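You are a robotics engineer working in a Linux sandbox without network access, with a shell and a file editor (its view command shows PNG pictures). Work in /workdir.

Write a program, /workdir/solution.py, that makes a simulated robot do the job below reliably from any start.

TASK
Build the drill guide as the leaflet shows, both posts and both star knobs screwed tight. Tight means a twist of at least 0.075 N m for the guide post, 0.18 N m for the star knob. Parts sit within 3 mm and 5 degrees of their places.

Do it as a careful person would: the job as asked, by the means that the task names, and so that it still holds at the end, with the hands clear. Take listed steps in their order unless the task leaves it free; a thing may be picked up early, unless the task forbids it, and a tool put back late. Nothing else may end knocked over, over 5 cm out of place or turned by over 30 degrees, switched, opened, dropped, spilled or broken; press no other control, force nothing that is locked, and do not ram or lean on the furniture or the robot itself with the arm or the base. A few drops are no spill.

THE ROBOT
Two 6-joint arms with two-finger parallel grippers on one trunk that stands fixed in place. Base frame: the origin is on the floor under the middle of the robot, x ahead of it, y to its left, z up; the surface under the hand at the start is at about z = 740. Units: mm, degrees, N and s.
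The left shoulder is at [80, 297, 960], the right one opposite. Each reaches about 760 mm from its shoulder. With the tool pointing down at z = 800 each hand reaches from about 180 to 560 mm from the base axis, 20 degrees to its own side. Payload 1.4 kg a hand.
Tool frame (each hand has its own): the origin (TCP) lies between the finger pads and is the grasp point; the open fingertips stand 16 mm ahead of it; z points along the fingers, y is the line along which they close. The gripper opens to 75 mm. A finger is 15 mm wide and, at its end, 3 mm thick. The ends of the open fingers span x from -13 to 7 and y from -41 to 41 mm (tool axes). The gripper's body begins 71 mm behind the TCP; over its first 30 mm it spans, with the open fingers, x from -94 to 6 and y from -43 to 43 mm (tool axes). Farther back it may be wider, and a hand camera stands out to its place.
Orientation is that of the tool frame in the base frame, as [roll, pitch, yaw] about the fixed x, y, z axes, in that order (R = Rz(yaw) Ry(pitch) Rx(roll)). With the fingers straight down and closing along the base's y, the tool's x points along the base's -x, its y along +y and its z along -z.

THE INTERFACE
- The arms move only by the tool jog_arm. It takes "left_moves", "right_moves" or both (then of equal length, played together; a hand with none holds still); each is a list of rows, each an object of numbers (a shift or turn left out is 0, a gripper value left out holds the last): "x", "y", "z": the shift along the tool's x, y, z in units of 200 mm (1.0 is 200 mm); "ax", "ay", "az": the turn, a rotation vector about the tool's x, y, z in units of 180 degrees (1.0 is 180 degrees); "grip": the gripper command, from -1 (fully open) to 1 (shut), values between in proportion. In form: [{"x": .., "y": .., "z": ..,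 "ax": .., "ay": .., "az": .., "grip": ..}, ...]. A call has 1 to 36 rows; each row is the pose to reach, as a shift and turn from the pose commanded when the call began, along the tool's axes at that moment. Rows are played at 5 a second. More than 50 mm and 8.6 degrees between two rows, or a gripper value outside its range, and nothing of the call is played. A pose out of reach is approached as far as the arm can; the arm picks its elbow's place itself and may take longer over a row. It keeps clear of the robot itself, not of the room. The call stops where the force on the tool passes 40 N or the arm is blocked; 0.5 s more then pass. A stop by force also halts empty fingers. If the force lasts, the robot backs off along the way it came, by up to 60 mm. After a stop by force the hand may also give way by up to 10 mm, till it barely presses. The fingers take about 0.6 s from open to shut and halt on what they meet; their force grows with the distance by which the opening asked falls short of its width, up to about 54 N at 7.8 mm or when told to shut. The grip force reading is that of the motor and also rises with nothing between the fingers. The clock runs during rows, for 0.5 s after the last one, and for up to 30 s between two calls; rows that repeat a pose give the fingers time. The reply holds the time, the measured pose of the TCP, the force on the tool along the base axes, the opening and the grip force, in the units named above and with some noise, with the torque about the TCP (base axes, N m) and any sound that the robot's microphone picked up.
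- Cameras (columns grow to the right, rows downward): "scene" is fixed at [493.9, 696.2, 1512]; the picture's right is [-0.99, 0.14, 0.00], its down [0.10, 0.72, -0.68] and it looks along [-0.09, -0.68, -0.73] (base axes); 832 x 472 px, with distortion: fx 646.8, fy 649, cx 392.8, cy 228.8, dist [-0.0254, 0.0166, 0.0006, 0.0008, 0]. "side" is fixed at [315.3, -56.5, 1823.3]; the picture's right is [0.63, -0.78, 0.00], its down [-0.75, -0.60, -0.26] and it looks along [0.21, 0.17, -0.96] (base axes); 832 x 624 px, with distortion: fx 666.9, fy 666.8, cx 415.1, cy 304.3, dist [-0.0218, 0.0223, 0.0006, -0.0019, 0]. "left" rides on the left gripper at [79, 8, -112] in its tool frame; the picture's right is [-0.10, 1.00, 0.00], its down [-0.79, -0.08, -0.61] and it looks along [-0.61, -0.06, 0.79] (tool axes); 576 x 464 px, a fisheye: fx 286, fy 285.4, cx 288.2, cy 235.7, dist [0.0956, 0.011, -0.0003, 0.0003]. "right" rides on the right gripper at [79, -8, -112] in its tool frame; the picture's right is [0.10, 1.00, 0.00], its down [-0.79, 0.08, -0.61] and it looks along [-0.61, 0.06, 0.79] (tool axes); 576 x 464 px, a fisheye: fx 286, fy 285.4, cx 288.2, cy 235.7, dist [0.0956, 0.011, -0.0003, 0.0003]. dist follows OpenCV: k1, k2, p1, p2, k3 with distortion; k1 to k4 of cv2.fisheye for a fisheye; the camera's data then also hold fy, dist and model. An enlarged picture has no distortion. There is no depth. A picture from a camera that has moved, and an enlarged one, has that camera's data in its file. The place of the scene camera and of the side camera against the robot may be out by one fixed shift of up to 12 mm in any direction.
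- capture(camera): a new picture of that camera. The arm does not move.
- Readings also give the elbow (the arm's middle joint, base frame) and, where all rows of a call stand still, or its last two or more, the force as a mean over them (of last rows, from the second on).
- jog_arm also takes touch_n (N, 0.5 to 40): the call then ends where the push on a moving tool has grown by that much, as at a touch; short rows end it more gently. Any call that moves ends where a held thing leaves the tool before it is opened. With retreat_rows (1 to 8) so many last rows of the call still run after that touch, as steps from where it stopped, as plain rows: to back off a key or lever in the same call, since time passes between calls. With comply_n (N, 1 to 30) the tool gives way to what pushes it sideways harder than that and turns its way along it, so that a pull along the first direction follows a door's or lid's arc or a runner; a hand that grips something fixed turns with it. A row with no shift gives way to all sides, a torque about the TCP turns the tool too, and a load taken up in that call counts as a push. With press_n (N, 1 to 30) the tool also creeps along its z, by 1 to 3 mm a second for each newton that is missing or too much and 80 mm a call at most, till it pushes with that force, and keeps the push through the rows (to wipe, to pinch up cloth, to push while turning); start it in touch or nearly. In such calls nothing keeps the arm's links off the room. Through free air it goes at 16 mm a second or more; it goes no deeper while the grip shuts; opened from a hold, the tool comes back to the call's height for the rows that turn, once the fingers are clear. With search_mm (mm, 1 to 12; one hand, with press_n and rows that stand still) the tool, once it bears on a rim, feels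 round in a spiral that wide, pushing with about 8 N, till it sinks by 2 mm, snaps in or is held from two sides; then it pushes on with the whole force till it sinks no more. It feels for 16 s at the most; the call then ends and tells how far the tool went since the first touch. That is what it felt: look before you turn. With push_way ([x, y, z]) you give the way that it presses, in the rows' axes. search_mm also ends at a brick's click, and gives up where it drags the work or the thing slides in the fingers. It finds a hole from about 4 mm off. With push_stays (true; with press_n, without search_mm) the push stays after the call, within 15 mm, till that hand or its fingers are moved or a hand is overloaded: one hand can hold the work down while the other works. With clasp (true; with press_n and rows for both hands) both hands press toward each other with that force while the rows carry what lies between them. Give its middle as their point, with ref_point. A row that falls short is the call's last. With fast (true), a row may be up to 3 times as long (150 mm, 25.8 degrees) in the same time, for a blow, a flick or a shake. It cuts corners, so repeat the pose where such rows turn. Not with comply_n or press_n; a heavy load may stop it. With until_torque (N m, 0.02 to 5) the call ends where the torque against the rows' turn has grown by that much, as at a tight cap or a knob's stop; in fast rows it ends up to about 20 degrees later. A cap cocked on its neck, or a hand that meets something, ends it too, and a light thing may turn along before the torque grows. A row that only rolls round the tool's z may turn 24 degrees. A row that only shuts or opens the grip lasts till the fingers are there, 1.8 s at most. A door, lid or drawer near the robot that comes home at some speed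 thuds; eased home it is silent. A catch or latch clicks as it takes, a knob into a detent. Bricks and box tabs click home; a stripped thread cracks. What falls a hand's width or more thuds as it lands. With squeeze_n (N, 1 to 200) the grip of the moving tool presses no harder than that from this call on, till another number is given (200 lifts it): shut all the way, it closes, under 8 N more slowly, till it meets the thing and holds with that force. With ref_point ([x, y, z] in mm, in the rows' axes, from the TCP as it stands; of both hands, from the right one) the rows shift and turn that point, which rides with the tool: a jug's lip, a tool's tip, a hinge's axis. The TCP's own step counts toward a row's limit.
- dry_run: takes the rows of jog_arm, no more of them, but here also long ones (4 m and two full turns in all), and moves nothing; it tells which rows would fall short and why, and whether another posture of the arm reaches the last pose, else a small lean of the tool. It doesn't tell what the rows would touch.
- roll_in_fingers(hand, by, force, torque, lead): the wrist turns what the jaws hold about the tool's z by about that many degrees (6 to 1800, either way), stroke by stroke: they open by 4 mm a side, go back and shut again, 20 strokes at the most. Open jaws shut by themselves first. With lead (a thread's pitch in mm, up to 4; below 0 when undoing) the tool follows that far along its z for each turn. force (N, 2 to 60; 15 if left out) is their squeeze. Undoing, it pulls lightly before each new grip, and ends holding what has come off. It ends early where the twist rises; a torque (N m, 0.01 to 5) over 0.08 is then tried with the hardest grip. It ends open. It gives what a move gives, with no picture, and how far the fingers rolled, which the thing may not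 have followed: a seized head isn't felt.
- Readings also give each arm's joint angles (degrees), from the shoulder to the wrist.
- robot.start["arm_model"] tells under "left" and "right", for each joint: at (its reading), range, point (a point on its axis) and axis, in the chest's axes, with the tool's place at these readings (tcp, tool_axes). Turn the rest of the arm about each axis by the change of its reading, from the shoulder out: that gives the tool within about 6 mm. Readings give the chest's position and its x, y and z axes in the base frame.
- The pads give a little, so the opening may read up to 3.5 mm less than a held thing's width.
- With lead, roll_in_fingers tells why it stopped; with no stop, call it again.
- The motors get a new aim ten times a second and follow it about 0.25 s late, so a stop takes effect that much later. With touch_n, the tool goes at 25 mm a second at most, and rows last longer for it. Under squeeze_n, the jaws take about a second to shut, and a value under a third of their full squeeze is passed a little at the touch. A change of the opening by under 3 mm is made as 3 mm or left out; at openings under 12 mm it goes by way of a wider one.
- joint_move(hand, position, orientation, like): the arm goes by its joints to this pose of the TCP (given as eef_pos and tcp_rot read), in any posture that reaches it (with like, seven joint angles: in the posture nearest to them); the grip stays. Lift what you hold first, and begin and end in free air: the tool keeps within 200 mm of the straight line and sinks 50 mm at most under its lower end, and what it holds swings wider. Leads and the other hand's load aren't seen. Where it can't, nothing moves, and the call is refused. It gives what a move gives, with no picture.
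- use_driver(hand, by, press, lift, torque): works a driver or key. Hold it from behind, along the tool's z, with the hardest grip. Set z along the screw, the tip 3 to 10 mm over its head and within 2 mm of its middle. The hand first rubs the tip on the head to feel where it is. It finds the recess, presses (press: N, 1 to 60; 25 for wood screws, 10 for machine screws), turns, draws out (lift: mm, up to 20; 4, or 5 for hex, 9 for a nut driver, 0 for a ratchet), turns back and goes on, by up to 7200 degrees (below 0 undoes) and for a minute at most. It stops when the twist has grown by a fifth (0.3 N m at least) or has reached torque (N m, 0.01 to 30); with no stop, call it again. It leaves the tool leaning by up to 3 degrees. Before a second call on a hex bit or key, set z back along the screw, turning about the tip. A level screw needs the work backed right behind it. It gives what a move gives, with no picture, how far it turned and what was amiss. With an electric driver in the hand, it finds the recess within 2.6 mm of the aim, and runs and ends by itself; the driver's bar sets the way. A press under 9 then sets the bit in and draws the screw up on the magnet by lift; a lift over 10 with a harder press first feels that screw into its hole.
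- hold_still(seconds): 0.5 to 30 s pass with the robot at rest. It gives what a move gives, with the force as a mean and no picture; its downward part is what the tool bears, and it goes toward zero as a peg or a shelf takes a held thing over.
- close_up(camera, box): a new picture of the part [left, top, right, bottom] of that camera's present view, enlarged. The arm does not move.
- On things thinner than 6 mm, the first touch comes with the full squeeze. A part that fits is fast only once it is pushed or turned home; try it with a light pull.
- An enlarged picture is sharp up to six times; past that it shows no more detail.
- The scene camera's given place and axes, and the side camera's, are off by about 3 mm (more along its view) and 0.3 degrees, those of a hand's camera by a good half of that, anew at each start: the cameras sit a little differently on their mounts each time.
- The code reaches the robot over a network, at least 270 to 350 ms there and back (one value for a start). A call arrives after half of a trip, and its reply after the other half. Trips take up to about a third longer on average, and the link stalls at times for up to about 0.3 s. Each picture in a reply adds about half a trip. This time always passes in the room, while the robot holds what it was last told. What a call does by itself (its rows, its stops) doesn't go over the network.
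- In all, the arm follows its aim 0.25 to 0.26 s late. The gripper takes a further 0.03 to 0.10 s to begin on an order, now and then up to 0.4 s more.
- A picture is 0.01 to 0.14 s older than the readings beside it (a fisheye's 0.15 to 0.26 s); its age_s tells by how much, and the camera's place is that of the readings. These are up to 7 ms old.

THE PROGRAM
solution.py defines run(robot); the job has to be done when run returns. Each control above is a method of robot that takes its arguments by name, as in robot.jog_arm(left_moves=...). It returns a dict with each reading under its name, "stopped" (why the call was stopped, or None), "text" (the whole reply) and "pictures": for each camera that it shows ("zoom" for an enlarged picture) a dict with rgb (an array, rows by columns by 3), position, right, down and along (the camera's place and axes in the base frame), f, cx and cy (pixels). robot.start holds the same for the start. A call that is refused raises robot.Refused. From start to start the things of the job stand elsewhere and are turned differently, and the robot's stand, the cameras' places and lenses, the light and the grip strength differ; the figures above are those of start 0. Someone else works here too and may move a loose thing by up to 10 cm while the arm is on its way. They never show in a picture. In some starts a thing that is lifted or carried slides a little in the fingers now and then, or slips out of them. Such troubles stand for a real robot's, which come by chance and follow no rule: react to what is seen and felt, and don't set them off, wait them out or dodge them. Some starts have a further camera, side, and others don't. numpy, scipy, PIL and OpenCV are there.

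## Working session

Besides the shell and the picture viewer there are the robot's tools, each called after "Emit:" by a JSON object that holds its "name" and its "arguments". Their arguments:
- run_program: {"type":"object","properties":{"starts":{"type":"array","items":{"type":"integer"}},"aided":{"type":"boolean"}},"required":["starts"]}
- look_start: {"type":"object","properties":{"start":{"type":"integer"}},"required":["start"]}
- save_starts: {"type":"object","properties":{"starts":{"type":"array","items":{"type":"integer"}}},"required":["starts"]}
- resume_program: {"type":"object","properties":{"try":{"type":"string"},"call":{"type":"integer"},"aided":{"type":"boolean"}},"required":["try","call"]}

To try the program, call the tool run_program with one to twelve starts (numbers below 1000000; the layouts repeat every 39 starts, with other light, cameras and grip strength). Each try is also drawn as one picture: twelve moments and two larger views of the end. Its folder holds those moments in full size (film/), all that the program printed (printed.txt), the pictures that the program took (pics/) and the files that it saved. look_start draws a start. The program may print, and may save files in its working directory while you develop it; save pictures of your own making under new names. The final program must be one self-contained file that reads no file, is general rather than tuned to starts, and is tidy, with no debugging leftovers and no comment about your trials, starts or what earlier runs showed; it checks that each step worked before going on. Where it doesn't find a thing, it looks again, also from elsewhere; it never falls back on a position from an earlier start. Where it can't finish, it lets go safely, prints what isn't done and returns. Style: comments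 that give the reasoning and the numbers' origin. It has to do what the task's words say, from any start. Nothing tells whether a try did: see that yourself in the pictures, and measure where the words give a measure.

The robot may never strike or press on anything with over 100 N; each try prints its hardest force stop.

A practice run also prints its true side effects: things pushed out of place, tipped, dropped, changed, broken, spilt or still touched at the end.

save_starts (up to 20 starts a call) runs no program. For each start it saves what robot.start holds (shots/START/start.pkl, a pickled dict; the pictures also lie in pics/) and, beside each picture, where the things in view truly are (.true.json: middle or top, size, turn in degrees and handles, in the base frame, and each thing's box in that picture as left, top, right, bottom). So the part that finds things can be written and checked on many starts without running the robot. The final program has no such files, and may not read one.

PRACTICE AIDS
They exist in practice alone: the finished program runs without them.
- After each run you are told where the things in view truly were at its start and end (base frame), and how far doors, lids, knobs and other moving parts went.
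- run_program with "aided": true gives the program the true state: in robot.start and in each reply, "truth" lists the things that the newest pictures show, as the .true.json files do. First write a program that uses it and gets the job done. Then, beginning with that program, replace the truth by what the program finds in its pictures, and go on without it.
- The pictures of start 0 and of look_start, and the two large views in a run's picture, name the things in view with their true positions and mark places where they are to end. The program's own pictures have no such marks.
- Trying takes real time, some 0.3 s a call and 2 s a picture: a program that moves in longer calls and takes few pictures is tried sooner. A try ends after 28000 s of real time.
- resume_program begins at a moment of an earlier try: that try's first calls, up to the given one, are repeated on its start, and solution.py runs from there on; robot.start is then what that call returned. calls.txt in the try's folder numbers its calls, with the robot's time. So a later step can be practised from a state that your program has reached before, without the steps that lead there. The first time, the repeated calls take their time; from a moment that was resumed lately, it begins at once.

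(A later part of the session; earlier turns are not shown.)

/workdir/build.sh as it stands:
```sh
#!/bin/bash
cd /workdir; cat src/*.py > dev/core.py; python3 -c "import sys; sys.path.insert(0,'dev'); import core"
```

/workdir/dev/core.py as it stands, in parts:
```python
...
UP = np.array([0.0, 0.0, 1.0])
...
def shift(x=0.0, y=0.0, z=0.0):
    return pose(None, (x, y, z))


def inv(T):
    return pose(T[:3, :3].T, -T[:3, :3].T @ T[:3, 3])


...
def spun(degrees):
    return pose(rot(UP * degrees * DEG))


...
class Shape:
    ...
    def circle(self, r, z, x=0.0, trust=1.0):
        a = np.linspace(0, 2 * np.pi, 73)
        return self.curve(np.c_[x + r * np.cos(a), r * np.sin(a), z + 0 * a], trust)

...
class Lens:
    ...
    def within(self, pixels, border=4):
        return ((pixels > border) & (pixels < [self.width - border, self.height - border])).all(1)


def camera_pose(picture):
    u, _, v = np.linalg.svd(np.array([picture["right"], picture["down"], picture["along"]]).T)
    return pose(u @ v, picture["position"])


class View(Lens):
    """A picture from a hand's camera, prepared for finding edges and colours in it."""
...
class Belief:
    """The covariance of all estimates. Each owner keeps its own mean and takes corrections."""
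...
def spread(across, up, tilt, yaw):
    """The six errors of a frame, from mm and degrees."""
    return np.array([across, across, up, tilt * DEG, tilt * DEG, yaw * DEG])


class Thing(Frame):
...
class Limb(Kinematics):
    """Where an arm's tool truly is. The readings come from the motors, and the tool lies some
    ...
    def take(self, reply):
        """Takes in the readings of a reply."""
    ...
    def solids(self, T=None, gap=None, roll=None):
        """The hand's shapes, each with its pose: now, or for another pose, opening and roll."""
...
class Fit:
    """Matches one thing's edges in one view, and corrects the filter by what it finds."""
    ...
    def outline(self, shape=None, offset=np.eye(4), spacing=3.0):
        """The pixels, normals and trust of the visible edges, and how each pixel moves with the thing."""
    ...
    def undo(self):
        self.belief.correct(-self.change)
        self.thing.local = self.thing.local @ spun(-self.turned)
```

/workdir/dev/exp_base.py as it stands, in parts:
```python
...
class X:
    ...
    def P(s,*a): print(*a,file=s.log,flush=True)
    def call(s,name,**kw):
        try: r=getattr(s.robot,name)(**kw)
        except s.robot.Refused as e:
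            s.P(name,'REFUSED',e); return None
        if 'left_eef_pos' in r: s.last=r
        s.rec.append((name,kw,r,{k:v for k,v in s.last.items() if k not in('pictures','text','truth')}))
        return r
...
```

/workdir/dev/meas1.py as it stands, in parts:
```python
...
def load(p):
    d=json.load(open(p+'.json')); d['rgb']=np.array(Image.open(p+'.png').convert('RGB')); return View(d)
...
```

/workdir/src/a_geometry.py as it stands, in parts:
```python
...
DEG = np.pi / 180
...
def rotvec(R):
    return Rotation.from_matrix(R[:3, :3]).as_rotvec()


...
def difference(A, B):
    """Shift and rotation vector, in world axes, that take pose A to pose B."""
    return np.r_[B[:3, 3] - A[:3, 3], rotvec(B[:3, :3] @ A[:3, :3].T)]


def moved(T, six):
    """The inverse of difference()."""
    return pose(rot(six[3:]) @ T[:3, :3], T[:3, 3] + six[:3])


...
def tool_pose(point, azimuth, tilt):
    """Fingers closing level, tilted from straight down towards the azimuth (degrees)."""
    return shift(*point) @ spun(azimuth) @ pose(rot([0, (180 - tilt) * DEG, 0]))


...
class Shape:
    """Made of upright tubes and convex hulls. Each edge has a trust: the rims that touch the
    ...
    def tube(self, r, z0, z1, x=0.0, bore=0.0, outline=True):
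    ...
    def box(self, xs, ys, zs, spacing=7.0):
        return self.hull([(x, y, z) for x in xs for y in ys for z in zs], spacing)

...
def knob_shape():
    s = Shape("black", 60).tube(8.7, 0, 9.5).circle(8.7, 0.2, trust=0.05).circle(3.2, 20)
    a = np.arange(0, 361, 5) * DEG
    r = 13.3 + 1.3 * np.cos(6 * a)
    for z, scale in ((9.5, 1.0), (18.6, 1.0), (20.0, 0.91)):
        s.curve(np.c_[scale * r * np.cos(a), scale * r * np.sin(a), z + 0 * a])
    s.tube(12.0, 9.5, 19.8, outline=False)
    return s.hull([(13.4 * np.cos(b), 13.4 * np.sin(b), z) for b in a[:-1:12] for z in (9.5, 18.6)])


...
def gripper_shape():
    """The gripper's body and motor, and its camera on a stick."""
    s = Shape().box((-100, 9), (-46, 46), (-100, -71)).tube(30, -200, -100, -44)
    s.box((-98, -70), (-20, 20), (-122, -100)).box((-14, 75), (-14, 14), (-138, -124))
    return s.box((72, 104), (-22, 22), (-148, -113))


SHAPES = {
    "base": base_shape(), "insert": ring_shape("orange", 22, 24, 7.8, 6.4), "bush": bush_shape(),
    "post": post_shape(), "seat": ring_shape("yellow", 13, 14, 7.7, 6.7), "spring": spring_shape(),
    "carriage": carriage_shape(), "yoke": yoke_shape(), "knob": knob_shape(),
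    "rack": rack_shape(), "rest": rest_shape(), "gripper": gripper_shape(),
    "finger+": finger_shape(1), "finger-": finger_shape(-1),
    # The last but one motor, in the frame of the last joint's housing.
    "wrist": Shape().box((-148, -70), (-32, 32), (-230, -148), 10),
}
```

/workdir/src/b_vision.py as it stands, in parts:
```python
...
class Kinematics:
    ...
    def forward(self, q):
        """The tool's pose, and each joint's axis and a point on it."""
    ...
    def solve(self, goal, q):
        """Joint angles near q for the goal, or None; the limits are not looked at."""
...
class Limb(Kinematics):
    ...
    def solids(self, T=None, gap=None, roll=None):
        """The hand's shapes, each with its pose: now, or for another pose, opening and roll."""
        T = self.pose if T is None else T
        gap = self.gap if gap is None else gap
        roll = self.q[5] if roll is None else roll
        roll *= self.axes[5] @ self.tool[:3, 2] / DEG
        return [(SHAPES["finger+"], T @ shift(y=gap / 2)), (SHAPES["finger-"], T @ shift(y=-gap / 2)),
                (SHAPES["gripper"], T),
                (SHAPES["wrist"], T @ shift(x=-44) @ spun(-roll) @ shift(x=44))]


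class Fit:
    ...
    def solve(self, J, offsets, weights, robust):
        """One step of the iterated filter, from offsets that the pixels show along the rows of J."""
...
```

View /workdir/start0/pics/000_scene.png

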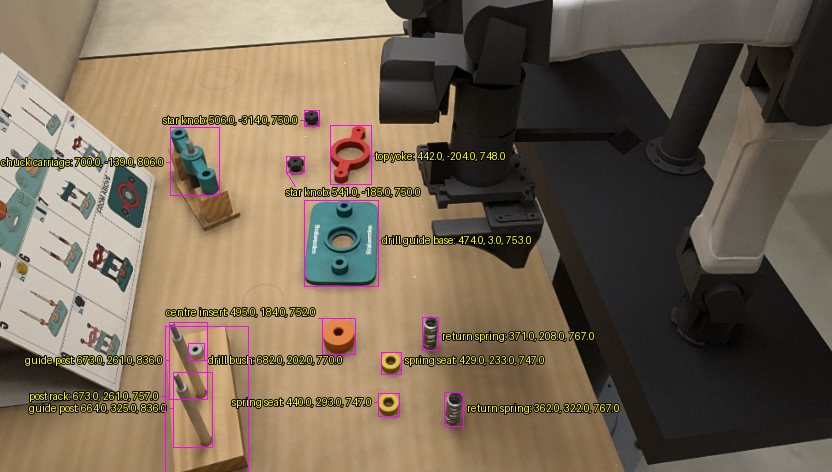

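```bash
cd /workdir && cat > dev/dbg.py <<'EOF'
import sys; sys.path.insert(0,'/workdir/dev')
from core import *
import pickle,time
np.set_printoptions(suppress=True,linewidth=200,precision=2)
KIND={'drill guide base':'base','centre insert':'insert','spring seat':'seat','top yoke':'yoke','chuck carriage':'carriage','star knob':'knob','return spring':'spring','guide post':'post','drill bush':'bush','post rack':'rack','carriage rest':'rest'}
def overlay(view,things,blockers,path=None,k=2,col=(0,255,0),img=None):
    if img is None:
        g=(view.rgb/255.)**0.7*255
        img=cv2.resize(g.astype(np.uint8),None,fx=k,fy=k,interpolation=cv2.INTER_CUBIC)
    for t in things:
        if t.kind=='rest': continue
        try: px=Fit(view,t,lambda:blockers(t)).outline(spacing=4)[0]
        except Exception as e: continue
        for x,y in px[view.within(px,0)]:
            cv2.circle(img,(int((x+.5)*k),int((y+.5)*k)),1 if k>1 else 0,col,-1)
    if path: cv2.imwrite(path,img[...,::-1])
    return img
EOF
cat > dev/off2.py <<'EOF'
from dbg import *
run=sys.argv[1]; H=sys.argv[2]
st,rec=pickle.load(open(f'/workdir/runs/{run}/rec.pkl','rb')); B=Belief()
arms={h:Limb(B,h,st) for h in('left','right')}
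things=[Thing(B,KIND[t['name']],None,shift(*t['centre'][:2],t['foot_top_z'][0])@spun(t['yaw']),spread(.3,.05,.02,.3)) for t in st['truth']]
k=0
for n,kw,r,l in rec:
    if n!='capture' or kw['camera']!=H: continue
    h=kw['camera']; a=arms[h]; a.take(l); v=View(r['pictures'][h],a); a.read=camera_pose(r['pictures'][h])@inv(a.mount)
    bl=lambda t:a.solids()[:3]+[(o.shape,o.pose) for o in things if o is not t and o.kind!='rack']
    img=overlay(v,things,bl,k=1.5,col=(255,0,255))
    for t in things:
        if t.kind not in('base','yoke','carriage'): continue
        f=Fit(v,t,lambda:bl(t)).run(); print(t.kind,f.support,f.count,f.surprise)
        overlay(v,[t],bl,'/workdir/pics/m.png',k=1.5,img=img)
        f.undo()
    k+=1
    if k==int(sys.argv[3]): break
EOF
cd dev && python3 off2.py 005_start3 right 1
```

```text
base 0.0 0 0.0
carriage 0.0 0 0.0
yoke 0.0 0 0.0
```

View /workdir/pics/m.png

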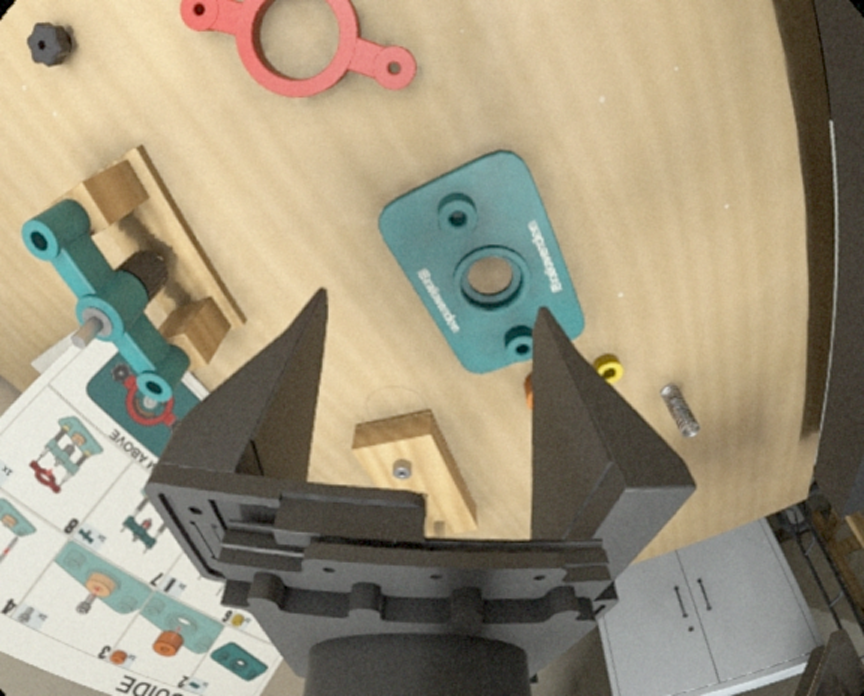

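```bash
cd /workdir && python3 - <<'EOF'
import re
s=open('src/a_geometry.py').read()
s=s.replace('''    """The gripper's body and motor, and its camera on a stick."""
    s = Shape().box((-100, 9), (-46, 46), (-100, -71)).tube(30, -200, -100, -44)
    s.box((-98, -70), (-20, 20), (-122, -100)).box((-14, 75), (-14, 14), (-138, -124))
    return s.box((72, 104), (-22, 22), (-148, -113))
''','''    """The gripper's body and motor."""
    s = Shape().box((-100, 9), (-46, 46), (-100, -71)).tube(30, -200, -100, -44)
    return s.box((-98, -70), (-20, 20), (-122, -100))
''')
s=s.replace('''    # The last but one motor, in the frame of the last joint's housing.
    "wrist": Shape().box((-148, -70), (-32, 32), (-230, -148), 10),
''','''    "camera": Shape().box((-14, 75), (-14, 14), (-138, -124)).box((72, 104), (-22, 22), (-148, -113)),
    # The wrist's two motors, in the frame of the last joint's housing.
    "wrist": Shape().box((-148, -70), (-32, 32), (-230, -148), 10)
                    .box((-110, -10), (-42, 42), (-285, -200), 10),
''')
s=s.replace('''    s = Shape("black", 60).tube(8.7, 0, 9.5).circle(8.7, 0.2, trust=0.05).circle(3.2, 20)''','''    s = Shape("black", 60).tube(8.5, 0, 9).circle(8.5, 0.2, trust=0.05).circle(3.2, 20)''')
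s=s.replace("r = 13.3 + 1.3 * np.cos(6 * a)","r = 13.4 + 1.33 * np.cos(6 * a)").replace("((9.5, 1.0), (18.6, 1.0), (20.0, 0.91))","((9.0, 1.0), (18.5, 1.0), (20.0, 0.89))").replace("s.tube(12.0, 9.5, 19.8, outline=False)","s.tube(11.9, 9, 19.8, outline=False)").replace("for z in (9.5, 18.6)])","for z in (9, 18.5)])")
open('src/a_geometry.py','w').write(s)
s=open('src/b_vision.py').read()
s=s.replace('''                (SHAPES["gripper"], T),
''','''                (SHAPES["gripper"], T), (SHAPES["camera"], T),
''')
open('src/b_vision.py','w').write(s)
EOF
./build.sh && cd dev && python3 off1.py 005_start3 005_start6
cd /workdir && cat > solution.py <<'EOF'
import sys; sys.path.insert(0,'/workdir/dev')
from exp_base import *
from core import *
def run(robot):
    x=X(robot); P=x.P; B=Belief(); a=Limb(B,'left',robot.start)
    x.call('joint_move',hand='right',position=[250,-400,980],orientation=[180,0,180])
    cmd=tool_pose((470,60,850),-25,25)
    x.call('joint_move',hand='left',position=cmd[:3,3].tolist(),orientation=Rot.from_matrix(cmd[:3,:3]).as_euler('xyz',degrees=True).tolist())
    a.take(x.last); qc=a.solve(cmd,a.q); D=[]
    def rec(tag):
        a.take(x.last); D.append((tag,cmd.copy(),a.read.copy(),qc.copy(),a.solve(a.read,a.q),a.q.copy(),np.array(x.last['left_wrist_force']),np.array(x.last['left_wrist_torque']),x.last['clock']))
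    def row(A,Bp):
        d=inv(A)@Bp; return dict(zip(('x','y','z','ax','ay','az'),map(float,np.r_[d[:3,3]/200,rotvec(d)/np.pi])))
    rec('start'); x.call('hold_still',seconds=.5); rec('hold');x.call('hold_still',seconds=2); rec('hold')
    rng=np.random.default_rng(1)
    sc=np.array([.12,.12,.12,.3,.3,.5])*DEG
    for k in [1]*6+[-1]*12+[1]*12+[-1]*6:
        qc=qc+k*sc; new=a.forward(qc)[0]; x.call('jog_arm',left_moves=[row(cmd,new)]); cmd=new; rec('step')
        if len(D)%6==0: x.call('hold_still',seconds=.5); rec('hold')
    q0=qc
    for k in range(25):
        qc=q0+rng.normal(size=6)*sc*3; new=a.forward(qc)[0]; x.call('jog_arm',left_moves=[row(cmd,new)]); cmd=new; rec('rand')
    for k in range(8):
        new=moved(a.forward(q0)[0],np.r_[rng.normal(size=3)*12,0,0,0]); qc=a.solve(new,qc); x.call('jog_arm',left_moves=[row(cmd,new)]); cmd=new; rec('big')
        x.call('hold_still',seconds=.5); rec('hold')
        rows=[row(cmd,a.forward(qc+s*sc*m)[0]) for s,m in zip([1,-1]*4,[6,5,4,3,2.5,2,1.5,0])]
        x.call('jog_arm',left_moves=rows); rec('dither')
    r=x.call('capture',camera='left'); P({k:v for k,v in r['pictures']['left'].items() if k!='rgb'}); P(x.last['text'])
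    pickle.dump((D,robot.start),open('D.pkl','wb'))
EOF
```

```text
005_start3 11.696300268173218 [1.07 0.66 0.34 0.12 0.19 0.15] {'base': (array([0.64, 0.66]), np.float64(1.1)), 'yoke': (array([0.76, 0.8 ]), np.float64(1.0)), 'carriage': (array([0.62, 0.68]), np.float64(1.9)), 'insert': (array([0.66, 0.74]), np.float64(1.7)), 'seat': (array([0.67, 0.73]), np.float64(0.8))}
005_start6 13.008724212646484 [1.24 0.85 0.28 0.15 0.23 0.17] {'base': (array([0.63, 0.67]), np.float64(1.0)), 'yoke': (array([0.75, 0.8 ]), np.float64(1.1)), 'carriage': (array([0.61, 0.69]), np.float64(1.9)), 'insert': (array([0.68, 0.75]), np.float64(2.2)), 'seat': (array([0.64, 0.73]), np.float64(0.8))}
```

Emit:
{"name": "run_program", "arguments": {"starts": [0,3]}}

```text
start 0: the program ran to its end; ended at 118 s after 97 calls; force stops 0; side effects: none; picture: runs/008_start0/film.png
truly, at the start (base frame, mm): drill guide base middle [474.0, 3.0, 753.0], turned -98.0 degrees; centre insert middle [495.0, 184.0, 752.0], turned -59.0 degrees; drill bush middle [682.0, 202.0, 770.0], turned -81.0 degrees; spring seat middle [429.0, 233.0, 747.0], turned -120.0 degrees; return spring middle [371.0, 208.0, 767.0], turned -65.0 degrees; spring seat middle [440.0, 293.0, 747.0], turned -62.0 degrees; return spring middle [362.0, 322.0, 767.0], turned -71.0 degrees; chuck carriage middle [700.0, -139.0, 806.0], turned -65.0 degrees; top yoke middle [442.0, -204.0, 748.0], turned -111.0 degrees; guide post middle [664.0, 325.0, 836.0], turned 9.0 degrees; star knob middle [541.0, -185.0, 750.0], turned 31.0 degrees; guide post middle [673.0, 261.0, 836.0], turned 9.0 degrees; star knob middle [506.0, -314.0, 750.0], turned 0.0 degrees; post rack middle [673.0, 261.0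, 757.0], turned -81.0 degrees
truly, at the end (base frame, mm): drill guide base middle [474.0, 3.0, 753.0], turned -98.0 degrees; centre insert middle [495.0, 184.0, 752.0], turned -59.0 degrees; drill bush middle [682.0, 202.0, 770.0], turned -81.0 degrees; spring seat middle [429.0, 233.0, 747.0], turned -120.0 degrees; return spring middle [371.0, 208.0, 767.0], turned -65.0 degrees; spring seat middle [440.0, 293.0, 747.0], turned -62.0 degrees; return spring middle [362.0, 322.0, 767.0], turned -71.0 degrees; chuck carriage middle [700.0, -139.0, 806.0], turned -65.0 degrees; top yoke middle [442.0, -204.0, 748.0], turned -111.0 degrees; guide post middle [664.0, 325.0, 836.0], turned 9.0 degrees; star knob middle [541.0, -185.0, 750.0], turned 31.0 degrees; guide post middle [673.0, 261.0, 836.0], turned 9.0 degrees; star knob middle [506.0, -314.0, 750.0], turned 0.0 degrees; post rack middle [673.0, 261.0, 757.0], turned -81.0 degrees; carriage rest middle [700.0, -139.0, 776.0], turned -65.0 degrees; drill guide leaflet middle [884.0, 17.0, 873.0], turned -90.0 degrees

start 3: the program ran to its end; ended at 119 s after 97 calls; force stops 0; side effects: none; picture: runs/008_start3/film.png
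truly, at the start (base frame, mm): drill guide base middle [407.0, 15.0, 753.0], turned -94.0 degrees; centre insert middle [412.0, 142.0, 752.0], turned -91.0 degrees; drill bush middle [569.0, 140.0, 770.0], turned -104.0 degrees; spring seat middle [356.0, 151.0, 747.0], turned -74.0 degrees; return spring middle [307.0, 223.0, 767.0], turned -107.0 degrees; spring seat middle [393.0, 231.0, 747.0], turned -125.0 degrees; return spring middle [341.0, 305.0, 767.0], turned -84.0 degrees; chuck carriage middle [610.0, -140.0, 806.0], turned -105.0 degrees; top yoke middle [423.0, -191.0, 748.0], turned -53.0 degrees; guide post middle [599.0, 261.0, 836.0], turned -14.0 degrees; star knob middle [556.0, -301.0, 750.0], turned -27.0 degrees; guide post middle [583.0, 198.0, 836.0], turned -14.0 degrees; star knob middle [408.0, -324.0, 750.0], turned 21.0 degrees; post rack middle [583.0, 198.0, 757.0], turned -104.0 degrees
truly, at the end (base frame, mm): drill guide base middle [407.0, 15.0, 753.0], turned -94.0 degrees; centre insert middle [412.0, 142.0, 752.0], turned -91.0 degrees; drill bush middle [569.0, 140.0, 770.0], turned -104.0 degrees; spring seat middle [356.0, 151.0, 747.0], turned -74.0 degrees; return spring middle [307.0, 223.0, 767.0], turned -107.0 degrees; spring seat middle [393.0, 231.0, 747.0], turned -125.0 degrees; return spring middle [341.0, 305.0, 767.0], turned -84.0 degrees; chuck carriage middle [610.0, -140.0, 806.0], turned -105.0 degrees; top yoke middle [423.0, -191.0, 748.0], turned -53.0 degrees; guide post middle [599.0, 261.0, 836.0], turned -14.0 degrees; star knob middle [556.0, -301.0, 750.0], turned -27.0 degrees; guide post middle [583.0, 198.0, 836.0], turned -14.0 degrees; star knob middle [408.0, -324.0, 750.0], turned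 21.0 degrees; post rack middle [583.0, 198.0, 757.0], turned -104.0 degrees; carriage rest middle [610.0, -140.0, 776.0], turned -105.0 degrees; drill guide leaflet middle [805.0, 56.0, 873.0], turned -98.0 degrees
```

```bash
cd /workdir && cat runs/008_start0/log.txt | cut -c1-900; cat > dev/fr1.py <<'EOF'
from dbg import *
import matplotlib
EOF
python3 -c "import matplotlib; print(matplotlib.__version__)"; cat > dev/fr1.py <<'EOF'
from dbg import *
D,st=pickle.load(open(f'/workdir/runs/{sys.argv[1]}/D.pkl','rb'))
for i,(tag,cmd,read,qc,qr,q,F,T,c) in enumerate(D):
    if tag in sys.argv[2:] or i<3: print(tag[:4],((qc-D[0][3])/DEG).round(2),((qr-qc)/DEG).round(2),(read[:3,3]-cmd[:3,3]).round(1),F)
EOF
cd dev; python3 fr1.py 008_start0 step hold | head -44
```

```text
{'position': array([367.1, 116.9, 920.9]), 'right': array([0.5005, 0.8649, 0.0383]), 'down': array([ 0.3822, -0.2604,  0.8866]), 'along': array([ 0.7768, -0.4291, -0.4609]), 'f': 286.0, 'cx': 288.2, 'cy': 235.7, 'fy': 285.4, 'dist': array([ 0.0956,  0.011 , -0.0003,  0.0003]), 'model': 'fisheye', 'age_s': 0.24}
clock: 117.4
left_eef_pos: [471.8, 59.1, 852.0]
left_tcp_rot: [-179.8, 24.8, 155.1]
left_wrist_force: [-3.5, 2.1, -0.6]
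left_wrist_torque: [0.0, 0.01, 0.0]
left_finger_gap: 75.0
left_gripper_force: 0.0
left_joint angles: [30.6, 36.7, 0.0, 86.2, 32.3, 92.2, 5.2]
left_elbow: [213.1, 209.0, 1171.9]
right_eef_pos: [249.3, -400.7, 980.3]
right_tcp_rot: [-179.8, -0.2, 179.9]
right_wrist_force: [-0.4, 0.5, 0.3]
right_wrist_torque: [-0.02, 0.0, 0.01]
right_finger_gap: 75.0
right_gripper_force: 0.1
right_joint angles: [-23.1, -3.8, 0.0, 108.3, 75.6, 90.3, -23.0]
right_elbow: [62.0, -300.9, 1223.1]
left joints allow a turn about the tool's z of: [120.0, -110.0]
chest position: [0.1, 0.1, 960.0]
chest axes: [[1.0, 0.0, 0.0], [0.0, 1.0, 0.0], [0.0, 0.0, 1.0]]
star [0. 0. 0. 0. 0. 0.] [-0.08 -0.16  0.13 -0.18 -0.13  0.1 ] [0.4 0.  0.8] [-5.7  3.3 -0.7]
hold [0. 0. 0. 0. 0. 0.] [-0.03 -0.18  0.16 -0.2  -0.15  0.05] [ 0.1 -0.3  0.8] [-3.1  0.5  0.9]
hold [0. 0. 0. 0. 0. 0.] [-0.03 -0.15  0.12 -0.18 -0.15  0.06] [ 0.2 -0.4  0.8] [-2.2  1.   0.9]
step [0.12 0.12 0.12 0.3  0.3  0.5 ] [ 0.   -0.22  0.21 -0.11 -0.12 -0.01] [-0.4 -0.1  0.8] [ 4.9 -2.1 -1.1]
step [0.24 0.24 0.24 0.6  0.6  1.  ] [-0.03  0.   -0.47  0.34 -0.05 -0.22] [ 1.1 -0.4  2. ] [-0.3  0.5  2. ]
step [0.36 0.36 0.36 0.9  0.9  1.5 ] [-0.19 -0.07 -0.19 -0.01 -0.45 -0.37] [ 1.3 -0.2  1.5] [-0.1 -1.   0.6]
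hold [0.36 0.36 0.36 0.9  0.9  1.5 ] [-0.19 -0.07 -0.19 -0.01 -0.45 -0.37] [ 1.3 -0.2  1.5] [ 0.1 -0.4  0.7]
step [0.48 0.48 0.48 1.2  1.2  2.  ] [-0.13 -0.15  0.27 -0.16 -0.24 -0.39] [-0.2  0.8 -0. ] [ 3.7 -1.7 -0.7]
step [0.6 0.6 0.6 1.5 1.5 2.5] [-0.04 -0.   -0.27  0.37 -0.05 -0.2 ] [0.2 0.2 1. ] [-1.5  2.7 -0.4]
step [0.72 0.72 0.72 1.8  1.8  3.  ] [-0.23 -0.15 -0.14  0.15 -0.4  -0.47] [0.9 0.6 1.7] [ 4.3 -1.7  0. ]
step [0.6 0.6 0.6 1.5 1.5 2.5] [-0.03 -0.02 -0.06  0.29 -0.05  0.09] [-0.6  0.4  0.2] [-2.   2.   0.3]
step [0.48 0.48 0.48 1.2  1.2  2.  ] [ 0.12  0.08 -0.26  0.32  0.29  0.21] [-0.1 -0.3  0.5] [-2.5  1.7  0. ]
hold [0.48 0.48 0.48 1.2  1.2  2.  ] [ 0.12  0.1  -0.32  0.36  0.29  0.22] [-0.  -0.4  0.6] [-1.9  1.3 -0.2]
step [0.36 0.36 0.36 0.9  0.9  1.5 ] [-0.04  0.08  0.06  0.07  0.06  0.25] [-0.5  0.6 -0.9] [ 2.6 -1.9 -0.3]
step [0.24 0.24 0.24 0.6  0.6  1.  ] [-0.04 -0.06  0.39 -0.24 -0.02  0.15] [-0.9  0.7 -1.3] [ 4.1 -3.8 -0.3]
step [0.12 0.12 0.12 0.3  0.3  0.5 ] [-0.07  0.02  0.27 -0.09 -0.02  0.3 ] [-0.8  0.9 -1.4] [ 1.1 -1.6 -0.5]
step [0. 0. 0. 0. 0. 0.] [-0.18  0.07  0.11  0.01 -0.17  0.12] [-0.2  1.2 -1.1] [-4.6  2.1 -0.5]
step [-0.12 -0.12 -0.12 -0.3  -0.3  -0.5 ] [0.   0.15 0.06 0.12 0.13 0.3 ] [-0.9  0.6 -1.6] [-1.4  0.3 -0.6]
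hold [-0.12 -0.12 -0.12 -0.3  -0.3  -0.5 ] [0.   0.14 0.04 0.14 0.13 0.3 ] [-0.9  0.6 -1.5] [-1.2  0.5 -0.7]
step [-0.24 -0.24 -0.24 -0.6  -0.6  -1.  ] [ 0.04 -0.03  0.38 -0.22  0.05  0.06] [-1.1  0.4 -1.5] [ 5.2 -3.1 -0.6]
step [-0.36 -0.36 -0.36 -0.9  -0.9  -1.5 ] [ 0.13  0.15 -0.29  0.4   0.24  0.07] [-0.5 -0.2 -0.2] [-0.3  0.4 -1.6]
step [-0.48 -0.48 -0.48 -1.2  -1.2  -2.  ] [0.03 0.02 0.21 0.05 0.09 0.18] [-1.3  0.6 -1.3] [-0.5 -0.2 -0.9]
step [-0.6 -0.6 -0.6 -1.5 -1.5 -2.5] [-0.06  0.17  0.04 -0.02 -0.1   0.03] [-0.3  0.4 -1.6] [ 2.5 -1.7  0.3]
step [-0.72 -0.72 -0.72 -1.8  -1.8  -3.  ] [ 0.12  0.23 -0.26  0.27  0.31  0.13] [-0.2 -0.2 -0.8] [-2.4  1.   0.1]
hold [-0.72 -0.72 -0.72 -1.8  -1.8  -3.  ] [ 0.09  0.23 -0.26  0.27  0.25  0.19] [-0.2 -0.2 -0.8] [-1.5  0.3 -0.5]
step [-0.6 -0.6 -0.6 -1.5 -1.5 -2.5] [ 0.02  0.09 -0.01  0.02  0.04  0.1 ] [-0.2 -0.  -0.7] [-4.8  2.2 -1.5]
step [-0.48 -0.48 -0.48 -1.2  -1.2  -2.  ] [-0.1  -0.06  0.21 -0.2  -0.35 -0.12] [-0.3  0.1 -0.4] [-2.6  1.3 -0.9]
step [-0.36 -0.36 -0.36 -0.9  -0.9  -1.5 ] [-0.07  0.04 -0.08 -0.01 -0.12 -0.29] [0.6 0.2 0.1] [-1.5  1.9 -0.5]
step [-0.24 -0.24 -0.24 -0.6  -0.6  -1.  ] [-0.17 -0.16  0.42 -0.46 -0.46 -0.41] [ 0.1  0.5 -0.4] [ 1.5 -1.3  0.5]
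step [-0.12 -0.12 -0.12 -0.3  -0.3  -0.5 ] [-0.05  0.15 -0.08 -0.26 -0.05 -0.4 ] [ 1.3 -0.2 -0.5] [-1.7  1.5 -0.8]
hold [-0.12 -0.12 -0.12 -0.3  -0.3  -0.5 ] [-0.04  0.16 -0.11 -0.24 -0.05 -0.39] [ 1.3 -0.3 -0.4] [-2.8  1.3 -0.4]
step [0. 0. 0. 0. 0. 0.] [-0.23  0.01  0.18 -0.52 -0.34 -0.58] [ 1.6  0.6 -0.5] [ 2.8 -1.8 -1. ]
step [0.12 0.12 0.12 0.3  0.3  0.5 ] [-0.27  0.19 -0.32 -0.11 -0.32 -0.26] [2.4 0.4 0.3] [ 0.9 -0.5 -0.7]
step [0.24 0.24 0.24 0.6  0.6  1.  ] [-0.16  0.08 -0.19 -0.03 -0.2  -0.34] [1.3 0.3 0.3] [-1.5  1.1 -0.1]
step [0.36 0.36 0.36 0.9  0.9  1.5 ] [-0.07  0.03 -0.08 -0.07 -0.1  -0.44] [0.9 0.2 0.3] [0.1 0.4 1. ]
step [0.48 0.48 0.48 1.2  1.2  2.  ] [-0.14 -0.1   0.37 -0.43 -0.34 -0.41] [ 0.1  0.5 -0.7] [ 1.8 -0.7 -0.2]
hold [0.48 0.48 0.48 1.2  1.2  2.  ] [-0.17 -0.1   0.38 -0.43 -0.35 -0.44] [ 0.2  0.7 -0.7] [ 0.5 -0.5 -0.6]
step [0.6 0.6 0.6 1.5 1.5 2.5] [-0.08  0.06 -0.01 -0.07 -0.15 -0.25] [ 0.4  0.2 -0.4] [-2.3  1.3  1.9]
step [0.72 0.72 0.72 1.8  1.8  3.  ] [-0.07 -0.14  0.28 -0.16 -0.2  -0.41] [-0.5  0.6 -0.2] [ 1.2 -0.6  1. ]
step [0.6 0.6 0.6 1.5 1.5 2.5] [0.04 0.07 0.13 0.03 0.14 0.06] [-0.8  0.5 -1.2] [-3.5  2.6 -0.7]
step [0.48 0.48 0.48 1.2  1.2  2.  ] [-0.04  0.12  0.15 -0.09 -0.08  0.07] [-0.6  0.4 -1.6] [-1.2  0.4 -0.1]
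step [0.36 0.36 0.36 0.9  0.9  1.5 ] [ 0.1   0.18 -0.22  0.17  0.28  0.28] [ 0.1 -0.3 -0.4] [-2.3  1.5 -0.9]
hold [0.36 0.36 0.36 0.9  0.9  1.5 ] [ 0.09  0.19 -0.26  0.2   0.28  0.27] [ 0.2 -0.3 -0.3] [-1.7  0.  -1.7]
step [0.24 0.24 0.24 0.6  0.6  1.  ] [-0.07  0.24 -0.13 -0.    0.11  0.21] [ 0.6  0.5 -1.2] [-1.5  1.  -0.8]Traceback (most recent call last):
  File "<string>", line 1, in <module>
    import matplotlib; print(matplotlib.__version__)
    ^^^^^^^^^^^^^^^^^
ModuleNotFoundError: No module named 'matplotlib'
```

```bash
cd /workdir/dev; cat > fr2.py <<'EOF'
from dbg import *
for run in sys.argv[1:]:
    D,st=pickle.load(open(f'/workdir/runs/{run}/D.pkl','rb'))
    for tg in ('step','rand','big','dither'):
        E=np.array([difference(d[1],d[2])*[1,1,1,57.3,57.3,57.3] for d in D if d[0]==tg])
        print(run,tg,'mean',E.mean(0),'sd',E.std(0),'ac',np.array([np.corrcoef(E[1:,k],E[:-1,k])[0,1] for k in range(6)]))
    E=np.array([difference(a[2],b[2])*[1,1,1,57.3,57.3,57.3] for a,b in zip(D,D[1:]) if a[0]=='big']); print('settle after big',np.abs(E).max(0))
    Q=np.array([np.r_[(d[4]-d[3])/DEG,(d[5]-d[3]-(D[2][5]-D[2][4]))/DEG] for d in D if d[0]=='rand']); print(Q.std(0)); print(np.corrcoef(Q[:,:6].T))
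for d in D[-24:]: print(d[0],difference(d[1],d[2])*[1,1,1,57.3,57.3,57.3])
EOF
python3 fr2.py 008_start0 008_start3
```

```text
008_start0 step mean [ 0.04  0.3  -0.41 -0.    0.05 -0.05] sd [0.85 0.38 0.97 0.16 0.13 0.24] ac [0.62 0.18 0.69 0.21 0.7  0.71]
008_start0 rand mean [ 0.15  0.15 -1.1   0.    0.05 -0.01] sd [0.92 0.84 0.95 0.17 0.15 0.19] ac [ 0.35  0.52 -0.17 -0.28 -0.07 -0.36]
008_start0 big mean [ 0.88  0.15 -1.29  0.08  0.07  0.11] sd [1.16 0.82 1.09 0.1  0.11 0.18] ac [-0.03 -0.28 -0.58 -0.37  0.3  -0.45]
008_start0 dither mean [ 0.79  0.21 -0.85  0.07  0.1   0.09] sd [0.59 0.8  0.93 0.13 0.1  0.1 ] ac [-0.07 -0.13 -0.05  0.22 -0.02 -0.04]
settle after big [0.7  0.8  0.9  0.08 0.09 0.26]
[0.11 0.16 0.29 0.26 0.15 0.19 0.1  0.16 0.3  0.27 0.15 0.2 ]
[[ 1.   -0.26  0.05  0.1   0.29  0.12]
 [-0.26  1.   -0.68  0.34  0.26  0.05]
 [ 0.05 -0.68  1.   -0.8  -0.06  0.29]
 [ 0.1   0.34 -0.8   1.   -0.06 -0.33]
 [ 0.29  0.26 -0.06 -0.06  1.   -0.09]
 [ 0.12  0.05  0.29 -0.33 -0.09  1.  ]]
008_start3 step mean [ 0.04 -0.03 -0.22  0.02  0.01 -0.02] sd [0.59 0.4  0.77 0.18 0.18 0.24] ac [0.46 0.2  0.56 0.54 0.31 0.66]
008_start3 rand mean [ 0.15 -0.01 -0.74  0.03  0.04 -0.03] sd [0.68 0.51 0.89 0.16 0.16 0.21] ac [-0.09  0.21 -0.49 -0.01 -0.27 -0.51]
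008_start3 big mean [ 0.54  0.13 -0.74  0.05  0.07 -0.03] sd [0.35 0.53 1.04 0.11 0.1  0.21] ac [ 0.15 -0.69 -0.3  -0.46 -0.55 -0.13]
008_start3 dither mean [ 0.37  0.22 -0.4   0.03  0.1   0.04] sd [0.46 0.31 0.48 0.11 0.1  0.1 ] ac [-0.46 -0.48  0.09  0.08  0.05 -0.03]
settle after big [0.7  0.5  0.7  0.08 0.09 0.2 ]
[0.07 0.12 0.24 0.21 0.19 0.21 0.09 0.12 0.24 0.23 0.2  0.21]
[[ 1.   -0.    0.02 -0.14  0.65  0.15]
 [-0.    1.   -0.63  0.5   0.22 -0.09]
 [ 0.02 -0.63  1.   -0.84 -0.16  0.19]
 [-0.14  0.5  -0.84  1.   -0.05 -0.26]
 [ 0.65  0.22 -0.16 -0.05  1.    0.31]
 [ 0.15 -0.09  0.19 -0.26  0.31  1.  ]]
big [-0.1  -0.12 -0.53  0.08 -0.04 -0.26]
hold [ 0.4  -0.22 -0.53  0.08 -0.04 -0.06]
dither [-0.3   0.18 -0.23  0.    0.22  0.06]
big [ 0.71  0.59 -1.63  0.    0.22 -0.14]
hold [ 0.71  0.49 -1.63  0.    0.22 -0.14]
dither [ 0.61  0.09 -0.33 -0.04  0.13  0.16]
big [ 0.91  0.38  0.95  0.08 -0.04  0.24]
hold [ 0.81  0.58  0.95  0.08 -0.04  0.34]
dither [ 0.71 -0.02  0.45 -0.12 -0.05  0.06]
big [ 1.02  0.   -2.26  0.12  0.05  0.14]
hold [ 1.22  0.   -1.96  0.08 -0.04  0.24]
dither [ 0.82  0.1  -0.16  0.12  0.05  0.14]
big [ 0.45  0.02 -2.    0.04  0.09  0.  ]
hold [ 0.35 -0.18 -2.1   0.04  0.09  0.  ]
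dither [ 0.25  0.42 -0.6   0.04  0.09  0.1 ]
big [ 0.14  0.13 -0.01  0.17  0.14  0.14]
hold [0.24 0.33 0.19 0.25 0.1  0.28]
dither [ 0.04  0.63 -0.81 -0.08  0.26 -0.18]
big [ 0.61  1.01 -0.13 -0.2   0.21 -0.43]
hold [ 0.41  0.81 -0.13 -0.2   0.21 -0.43]
dither [ 1.01 -0.29 -0.23  0.12  0.05  0.04]
big [ 0.6  -0.94 -0.29  0.08 -0.04  0.04]
hold [ 1.3  -0.44  0.41  0.08 -0.04  0.14]
dither [-0.2   0.66 -1.29  0.21  0.01 -0.02]
```

```bash
cd /workdir && python3 - <<'EOF'
import pickle,numpy as np
np.set_printoptions(suppress=True,linewidth=200,precision=2)
D,st=pickle.load(open('runs/008_start0/D.pkl','rb'))
m=st['arm_model']['left']
for k,v in m.items(): print(k,np.array(v).tolist())
EOF
cat > solution.py <<'EOF'
import sys; sys.path.insert(0,'/workdir/dev')
from exp_base import *
from core import *
np.set_printoptions(suppress=True,linewidth=200,precision=2)
def run(robot):
    x=X(robot); P=x.P; B=Belief(); a=Limb(B,'left',robot.start)
    def row(A,Bp,**k):
        d=inv(A)@Bp; return dict(zip(('x','y','z','ax','ay','az'),map(float,np.r_[d[:3,3]/200,rotvec(d)/np.pi])),**k)
    x.call('joint_move',hand='right',position=[250,-400,980],orientation=[180,0,180])
    for tilt in (0,35):
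        cmd=tool_pose((300,60,830),-45,tilt)
        x.call('joint_move',hand='left',position=cmd[:3,3].tolist(),orientation=Rot.from_matrix(cmd[:3,:3]).as_euler('xyz',degrees=True).tolist())
        def go(new,tag,n=2,**k):
            nonlocal cmd
            r=x.call('jog_arm',left_moves=[row(cmd,new,grip=1)]*n,**k); cmd=new; a.take(x.last)
            P(tag,'cmdz %.1f'%cmd[2,3],'read',a.read[:3,3],'diff',difference(cmd,a.read)*[1,1,1,57.3,57.3,57.3],'F',a.force,r['stopped'],x.last['clock'])
        go(shift(z=-40)@cmd,'down')
        for i in range(20):
            go(shift(z=-3)@cmd,'step')
            if a.force[2]>22: break
        go(shift(z=20)@cmd,'up')
        go(shift(z=-30)@cmd,'touch',n=1,touch_n=4); P(x.last['text'][:300]); cmd=a.read
        go(cmd,'zero')
        go(cmd,'press',n=5,press_n=6,push_way=(cmd[:3,:3].T@-UP).tolist()); P(x.last['text'][:300])
        go(cmd,'zero')
        go(shift(z=40)@cmd,'up')
EOF
```

```text
at [9.52, 4.81, 0.0, 91.85, 83.34, 90.2, 9.43]
range [[-148.0, 173.0], [-88.0, 118.0], [0.0, 0.0], [2.0, 175.0], [-88.0, 88.0], [2.0, 178.0], [-118.0, 118.0]]
point [[60.0, 300.0, -40.9], [79.7, 296.7, 0.0], [79.7, 296.7, 0.0], [101.5, 293.0, 263.1], [348.4, 251.6, 294.3], [387.4, 245.1, 220.3], [348.4, 251.7, 185.0]]
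axis [[0.0, 0.0, -1.0], [0.1654, 0.9862, 0.0], [0.0, 0.0, 0.0], [0.1654, 0.9862, 0.0], [0.1654, 0.9862, 0.0], [0.9862, -0.1654, 0.0002], [-0.0007, -0.0033, 1.0]]
slides [False, False, False, False, False, False, False]
tcp [304.5, 252.2, 53.9]
tool_axes [[-1.0, 0.0017, -0.0007], [0.0017, 1.0, 0.0033], [0.0007, 0.0033, -1.0]]
```

Emit:
{"name": "run_program", "arguments": {"starts": [0]}}

```text
start 0: the program ran to its end; ended at 60 s after 46 calls; force stops 0; side effects: none; picture: runs/009_start0/film.png
truly, at the start (base frame, mm): drill guide base middle [474.0, 3.0, 753.0], turned -98.0 degrees; centre insert middle [495.0, 184.0, 752.0], turned -59.0 degrees; drill bush middle [682.0, 202.0, 770.0], turned -81.0 degrees; spring seat middle [429.0, 233.0, 747.0], turned -120.0 degrees; return spring middle [371.0, 208.0, 767.0], turned -65.0 degrees; spring seat middle [440.0, 293.0, 747.0], turned -62.0 degrees; return spring middle [362.0, 322.0, 767.0], turned -71.0 degrees; chuck carriage middle [700.0, -139.0, 806.0], turned -65.0 degrees; top yoke middle [442.0, -204.0, 748.0], turned -111.0 degrees; guide post middle [664.0, 325.0, 836.0], turned 9.0 degrees; star knob middle [541.0, -185.0, 750.0], turned 31.0 degrees; guide post middle [673.0, 261.0, 836.0], turned 9.0 degrees; star knob middle [506.0, -314.0, 750.0], turned 0.0 degrees; post rack middle [673.0, 261.0, 757.0], turned -81.0 degrees
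truly, at the end (base frame, mm): drill guide base middle [474.0, 3.0, 753.0], turned -98.0 degrees; centre insert middle [495.0, 184.0, 752.0], turned -59.0 degrees; drill bush middle [682.0, 202.0, 770.0], turned -81.0 degrees; spring seat middle [429.0, 233.0, 747.0], turned -120.0 degrees; return spring middle [371.0, 208.0, 767.0], turned -65.0 degrees; spring seat middle [440.0, 293.0, 747.0], turned -62.0 degrees; return spring middle [362.0, 322.0, 767.0], turned -71.0 degrees; chuck carriage middle [700.0, -139.0, 806.0], turned -65.0 degrees; top yoke middle [442.0, -204.0, 748.0], turned -111.0 degrees; guide post middle [664.0, 325.0, 836.0], turned 9.0 degrees; star knob middle [541.0, -185.0, 750.0], turned 31.0 degrees; guide post middle [673.0, 261.0, 836.0], turned 9.0 degrees; star knob middle [506.0, -314.0, 750.0], turned 0.0 degrees; post rack middle [673.0, 261.0, 757.0], turned -81.0 degrees; carriage rest middle [700.0, -139.0, 776.0], turned -65.0 degrees
```

```bash
cd /workdir && grep -v -E "^(left|right|clock|chest)" runs/009_start0/log.txt | cut -c1-230
```

```text
down cmdz 790.0 read [300.   59.6 792.1] diff [ 0.   -0.4   2.1   0.    0.14  0.  ] F [-0.2  0.5  1.4] None 4.8
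step cmdz 787.0 read [299.9  59.5 789.2] diff [-0.1  -0.5   2.2   0.07  0.21  0.  ] F [-0.2  0.7  0.1] None 6.1
step cmdz 784.0 read [300.6  59.4 785.9] diff [ 0.6  -0.6   1.9   0.07  0.21  0.1 ] F [-1.3  1.4  0.5] None 7.3
step cmdz 781.0 read [299.7  60.4 782.7] diff [-0.3   0.4   1.7   0.07  0.21  0.  ] F [ 0.6 -0.8 -0.2] None 8.5
step cmdz 778.0 read [299.4  60.4 779.8] diff [-0.6   0.4   1.8   0.    0.14  0.  ] F [-0.5 -0.2  1.2] None 9.7
step cmdz 775.0 read [299.6  60.3 775.9] diff [-0.4   0.3   0.9   0.07  0.21  0.1 ] F [ 1.4 -1.5 -0.3] None 10.9
step cmdz 772.0 read [299.6  60.2 772.9] diff [-0.4   0.2   0.9   0.    0.14  0.  ] F [-0.2 -0.7  1.2] None 12.2
step cmdz 769.0 read [299.8  60.  770.4] diff [-0.2   0.    1.4   0.    0.14  0.  ] F [ 0.1 -0.2  1.5] None 13.4
step cmdz 766.0 read [299.8  60.  766.8] diff [-0.2   0.    0.8   0.    0.14  0.  ] F [-0.3  0.9  1.5] None 14.6
step cmdz 763.0 read [299.9  60.7 763.3] diff [-0.1   0.7   0.3   0.07  0.21  0.1 ] F [-2.4 -0.6  2.4] None 15.8
step cmdz 760.0 read [300.   60.2 760.7] diff [0.   0.2  0.7  0.   0.14 0.  ] F [0.7 0.  1.6] None 17.0
step cmdz 757.0 read [300.   60.7 757.6] diff [0.   0.7  0.6  0.07 0.21 0.1 ] F [-1.5  0.3  0.3] None 18.3
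step cmdz 754.0 read [299.9  60.4 755.5] diff [-0.1   0.4   1.5   0.    0.14  0.  ] F [-0.2  0.5  4.7] None 19.5
step cmdz 751.0 read [299.3  60.2 754.8] diff [-0.7   0.2   3.8   0.07  0.21  0.  ] F [ 1.3 -1.5 10.1] None 20.7
step cmdz 748.0 read [299.1  60.  754.3] diff [-0.9   0.    6.3   0.28  0.42 -0.1 ] F [-0.7  0.5 14.6] None 21.9
step cmdz 745.0 read [299.1  60.4 753.9] diff [-0.9   0.4   8.9   0.28  0.42 -0.1 ] F [ 2.1 -2.6 20.7] None 23.1
step cmdz 742.0 read [298.1  61.9 752.8] diff [-1.9   1.9  10.8   0.71  0.71 -0.  ] F [-0.7  0.6 26.2] None 24.4
up cmdz 762.0 read [299.1  59.9 760.7] diff [-0.9  -0.1  -1.3   0.14  0.28 -0.1 ] F [ 2.4 -1.1  0. ] None 25.6
touch cmdz 732.0 read [299.4  59.8 756.2] diff [-0.6  -0.2  24.2   0.07  0.21 -0.1 ] F [-0.9  1.3  0.3] stopped in row 1 (left hand): the force on the tool changed by as much as was asked; the commanded pose now lies on the row's 
ri
zero cmdz 756.2 read [299.4  59.8 756.2] diff [0. 0. 0. 0. 0. 0.] F [-0.79  1.15  0.81] None 28.3
press cmdz 756.2 read [299.6  60.1 755.2] diff [ 0.2  0.3 -1.  -0.  -0.   0.1] F [-1.71  1.41  7.13] None 30.1
zero cmdz 756.2 read [299.6  60.1 755.2] diff [ 0.2  0.3 -1.  -0.  -0.   0.1] F [-1.69  1.38  7.76] None 31.3
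up cmdz 796.2 read [299.2  61.8 788.2] diff [-0.2  2.  -8.  -0.   0.   0.2] F [ 3.8 -3.3 -1.5] None 32.5
down cmdz 790.0 read [301.5  59.5 791.1] diff [ 1.5  -0.5   1.1   0.07  0.07  0.2 ] F [-1.3  1.9  2.4] None 35.2
step cmdz 787.0 read [301.8  59.4 787.3] diff [ 1.8  -0.6   0.3   0.13  0.01  0.26] F [-1.2  0.2  1.3] None 36.4
step cmdz 784.0 read [301.4  59.8 784.4] diff [ 1.4  -0.2   0.4   0.13  0.01  0.26] F [-0.2 -0.3  1. ] None 37.6
step cmdz 781.0 read [301.1  59.1 781.5] diff [ 1.1  -0.9   0.5   0.06 -0.06  0.16] F [0.1 0.5 1.9] None 38.8
step cmdz 778.0 read [301.1  60.4 778.5] diff [1.1  0.4  0.5  0.13 0.01 0.26] F [ 0.7 -0.7  0.8] None 40.0
step cmdz 775.0 read [300.4  59.8 775.2] diff [ 0.4  -0.2   0.2   0.13  0.01  0.06] F [-0.1  0.8  0.7] None 41.3
step cmdz 772.0 read [300.4  60.1 772. ] diff [0.4  0.1  0.   0.13 0.01 0.16] F [-0.2 -0.9  1. ] None 42.5
step cmdz 769.0 read [299.3  60.3 768.4] diff [-0.7   0.3  -0.6   0.13  0.01  0.06] F [0.1 0.3 1.7] None 43.7
step cmdz 766.0 read [300.   60.1 764.9] diff [ 0.    0.1  -1.1   0.2   0.08  0.16] F [-1.   0.8  1.9] None 44.9
step cmdz 763.0 read [299.4  59.9 762.2] diff [-0.6  -0.1  -0.8   0.13  0.01  0.06] F [ 0.6 -0.2  2.1] None 46.1
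step cmdz 760.0 read [299.8  60.4 759.9] diff [-0.2   0.4  -0.1   0.2   0.08  0.16] F [-1.4  0.7  1.5] None 47.4
step cmdz 757.0 read [301.3  60.5 756.9] diff [ 1.3   0.5  -0.1   0.13  0.01  0.26] F [ 0.6 -0.3  1.8] None 48.6
step cmdz 754.0 read [300.1  59.5 755.4] diff [ 0.1  -0.5   1.4   0.19 -0.05  0.11] F [-6.2  6.1 16. ] None 49.8
step cmdz 751.0 read [300.3  60.1 754.7] diff [ 0.3   0.1   3.7   0.19 -0.05  0.11] F [-8.6  8.7 28.4] None 51.1
up cmdz 771.0 read [299.6  61.  769.2] diff [-0.4   1.   -1.8   0.19 -0.05  0.11] F [ 0.4 -0.7 -3.3] None 52.4
touch cmdz 741.0 read [300.5  60.7 756. ] diff [ 0.5   0.7  15.    0.19 -0.05  0.21] F [-1.5  0.5  6.2] stopped in row 1 (left hand): the force on the tool changed by as much as was asked; the commanded pose now lies on the row's 
ri
zero cmdz 756.0 read [300.5  60.7 756. ] diff [0. 0. 0. 0. 0. 0.] F [-2.    0.93  6.08] None 55.4
press cmdz 756.0 read [300.4  61.1 756. ] diff [-0.1  0.4  0.   0.   0.   0. ] F [-2.78  1.39  6.94] None 57.2

zero cmdz 756.0 read [300.4  61.1 756. ] diff [-0.1   0.4   0.   -0.06  0.06 -0.06] F [-2.04  0.58  5.94] None 58.4
up cmdz 796.0 read [297.9  59.4 795.1] diff [-2.6  -1.3  -0.9  -0.06  0.06 -0.26] F [ 0.4  0.9 -0.7] None 59.6
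```

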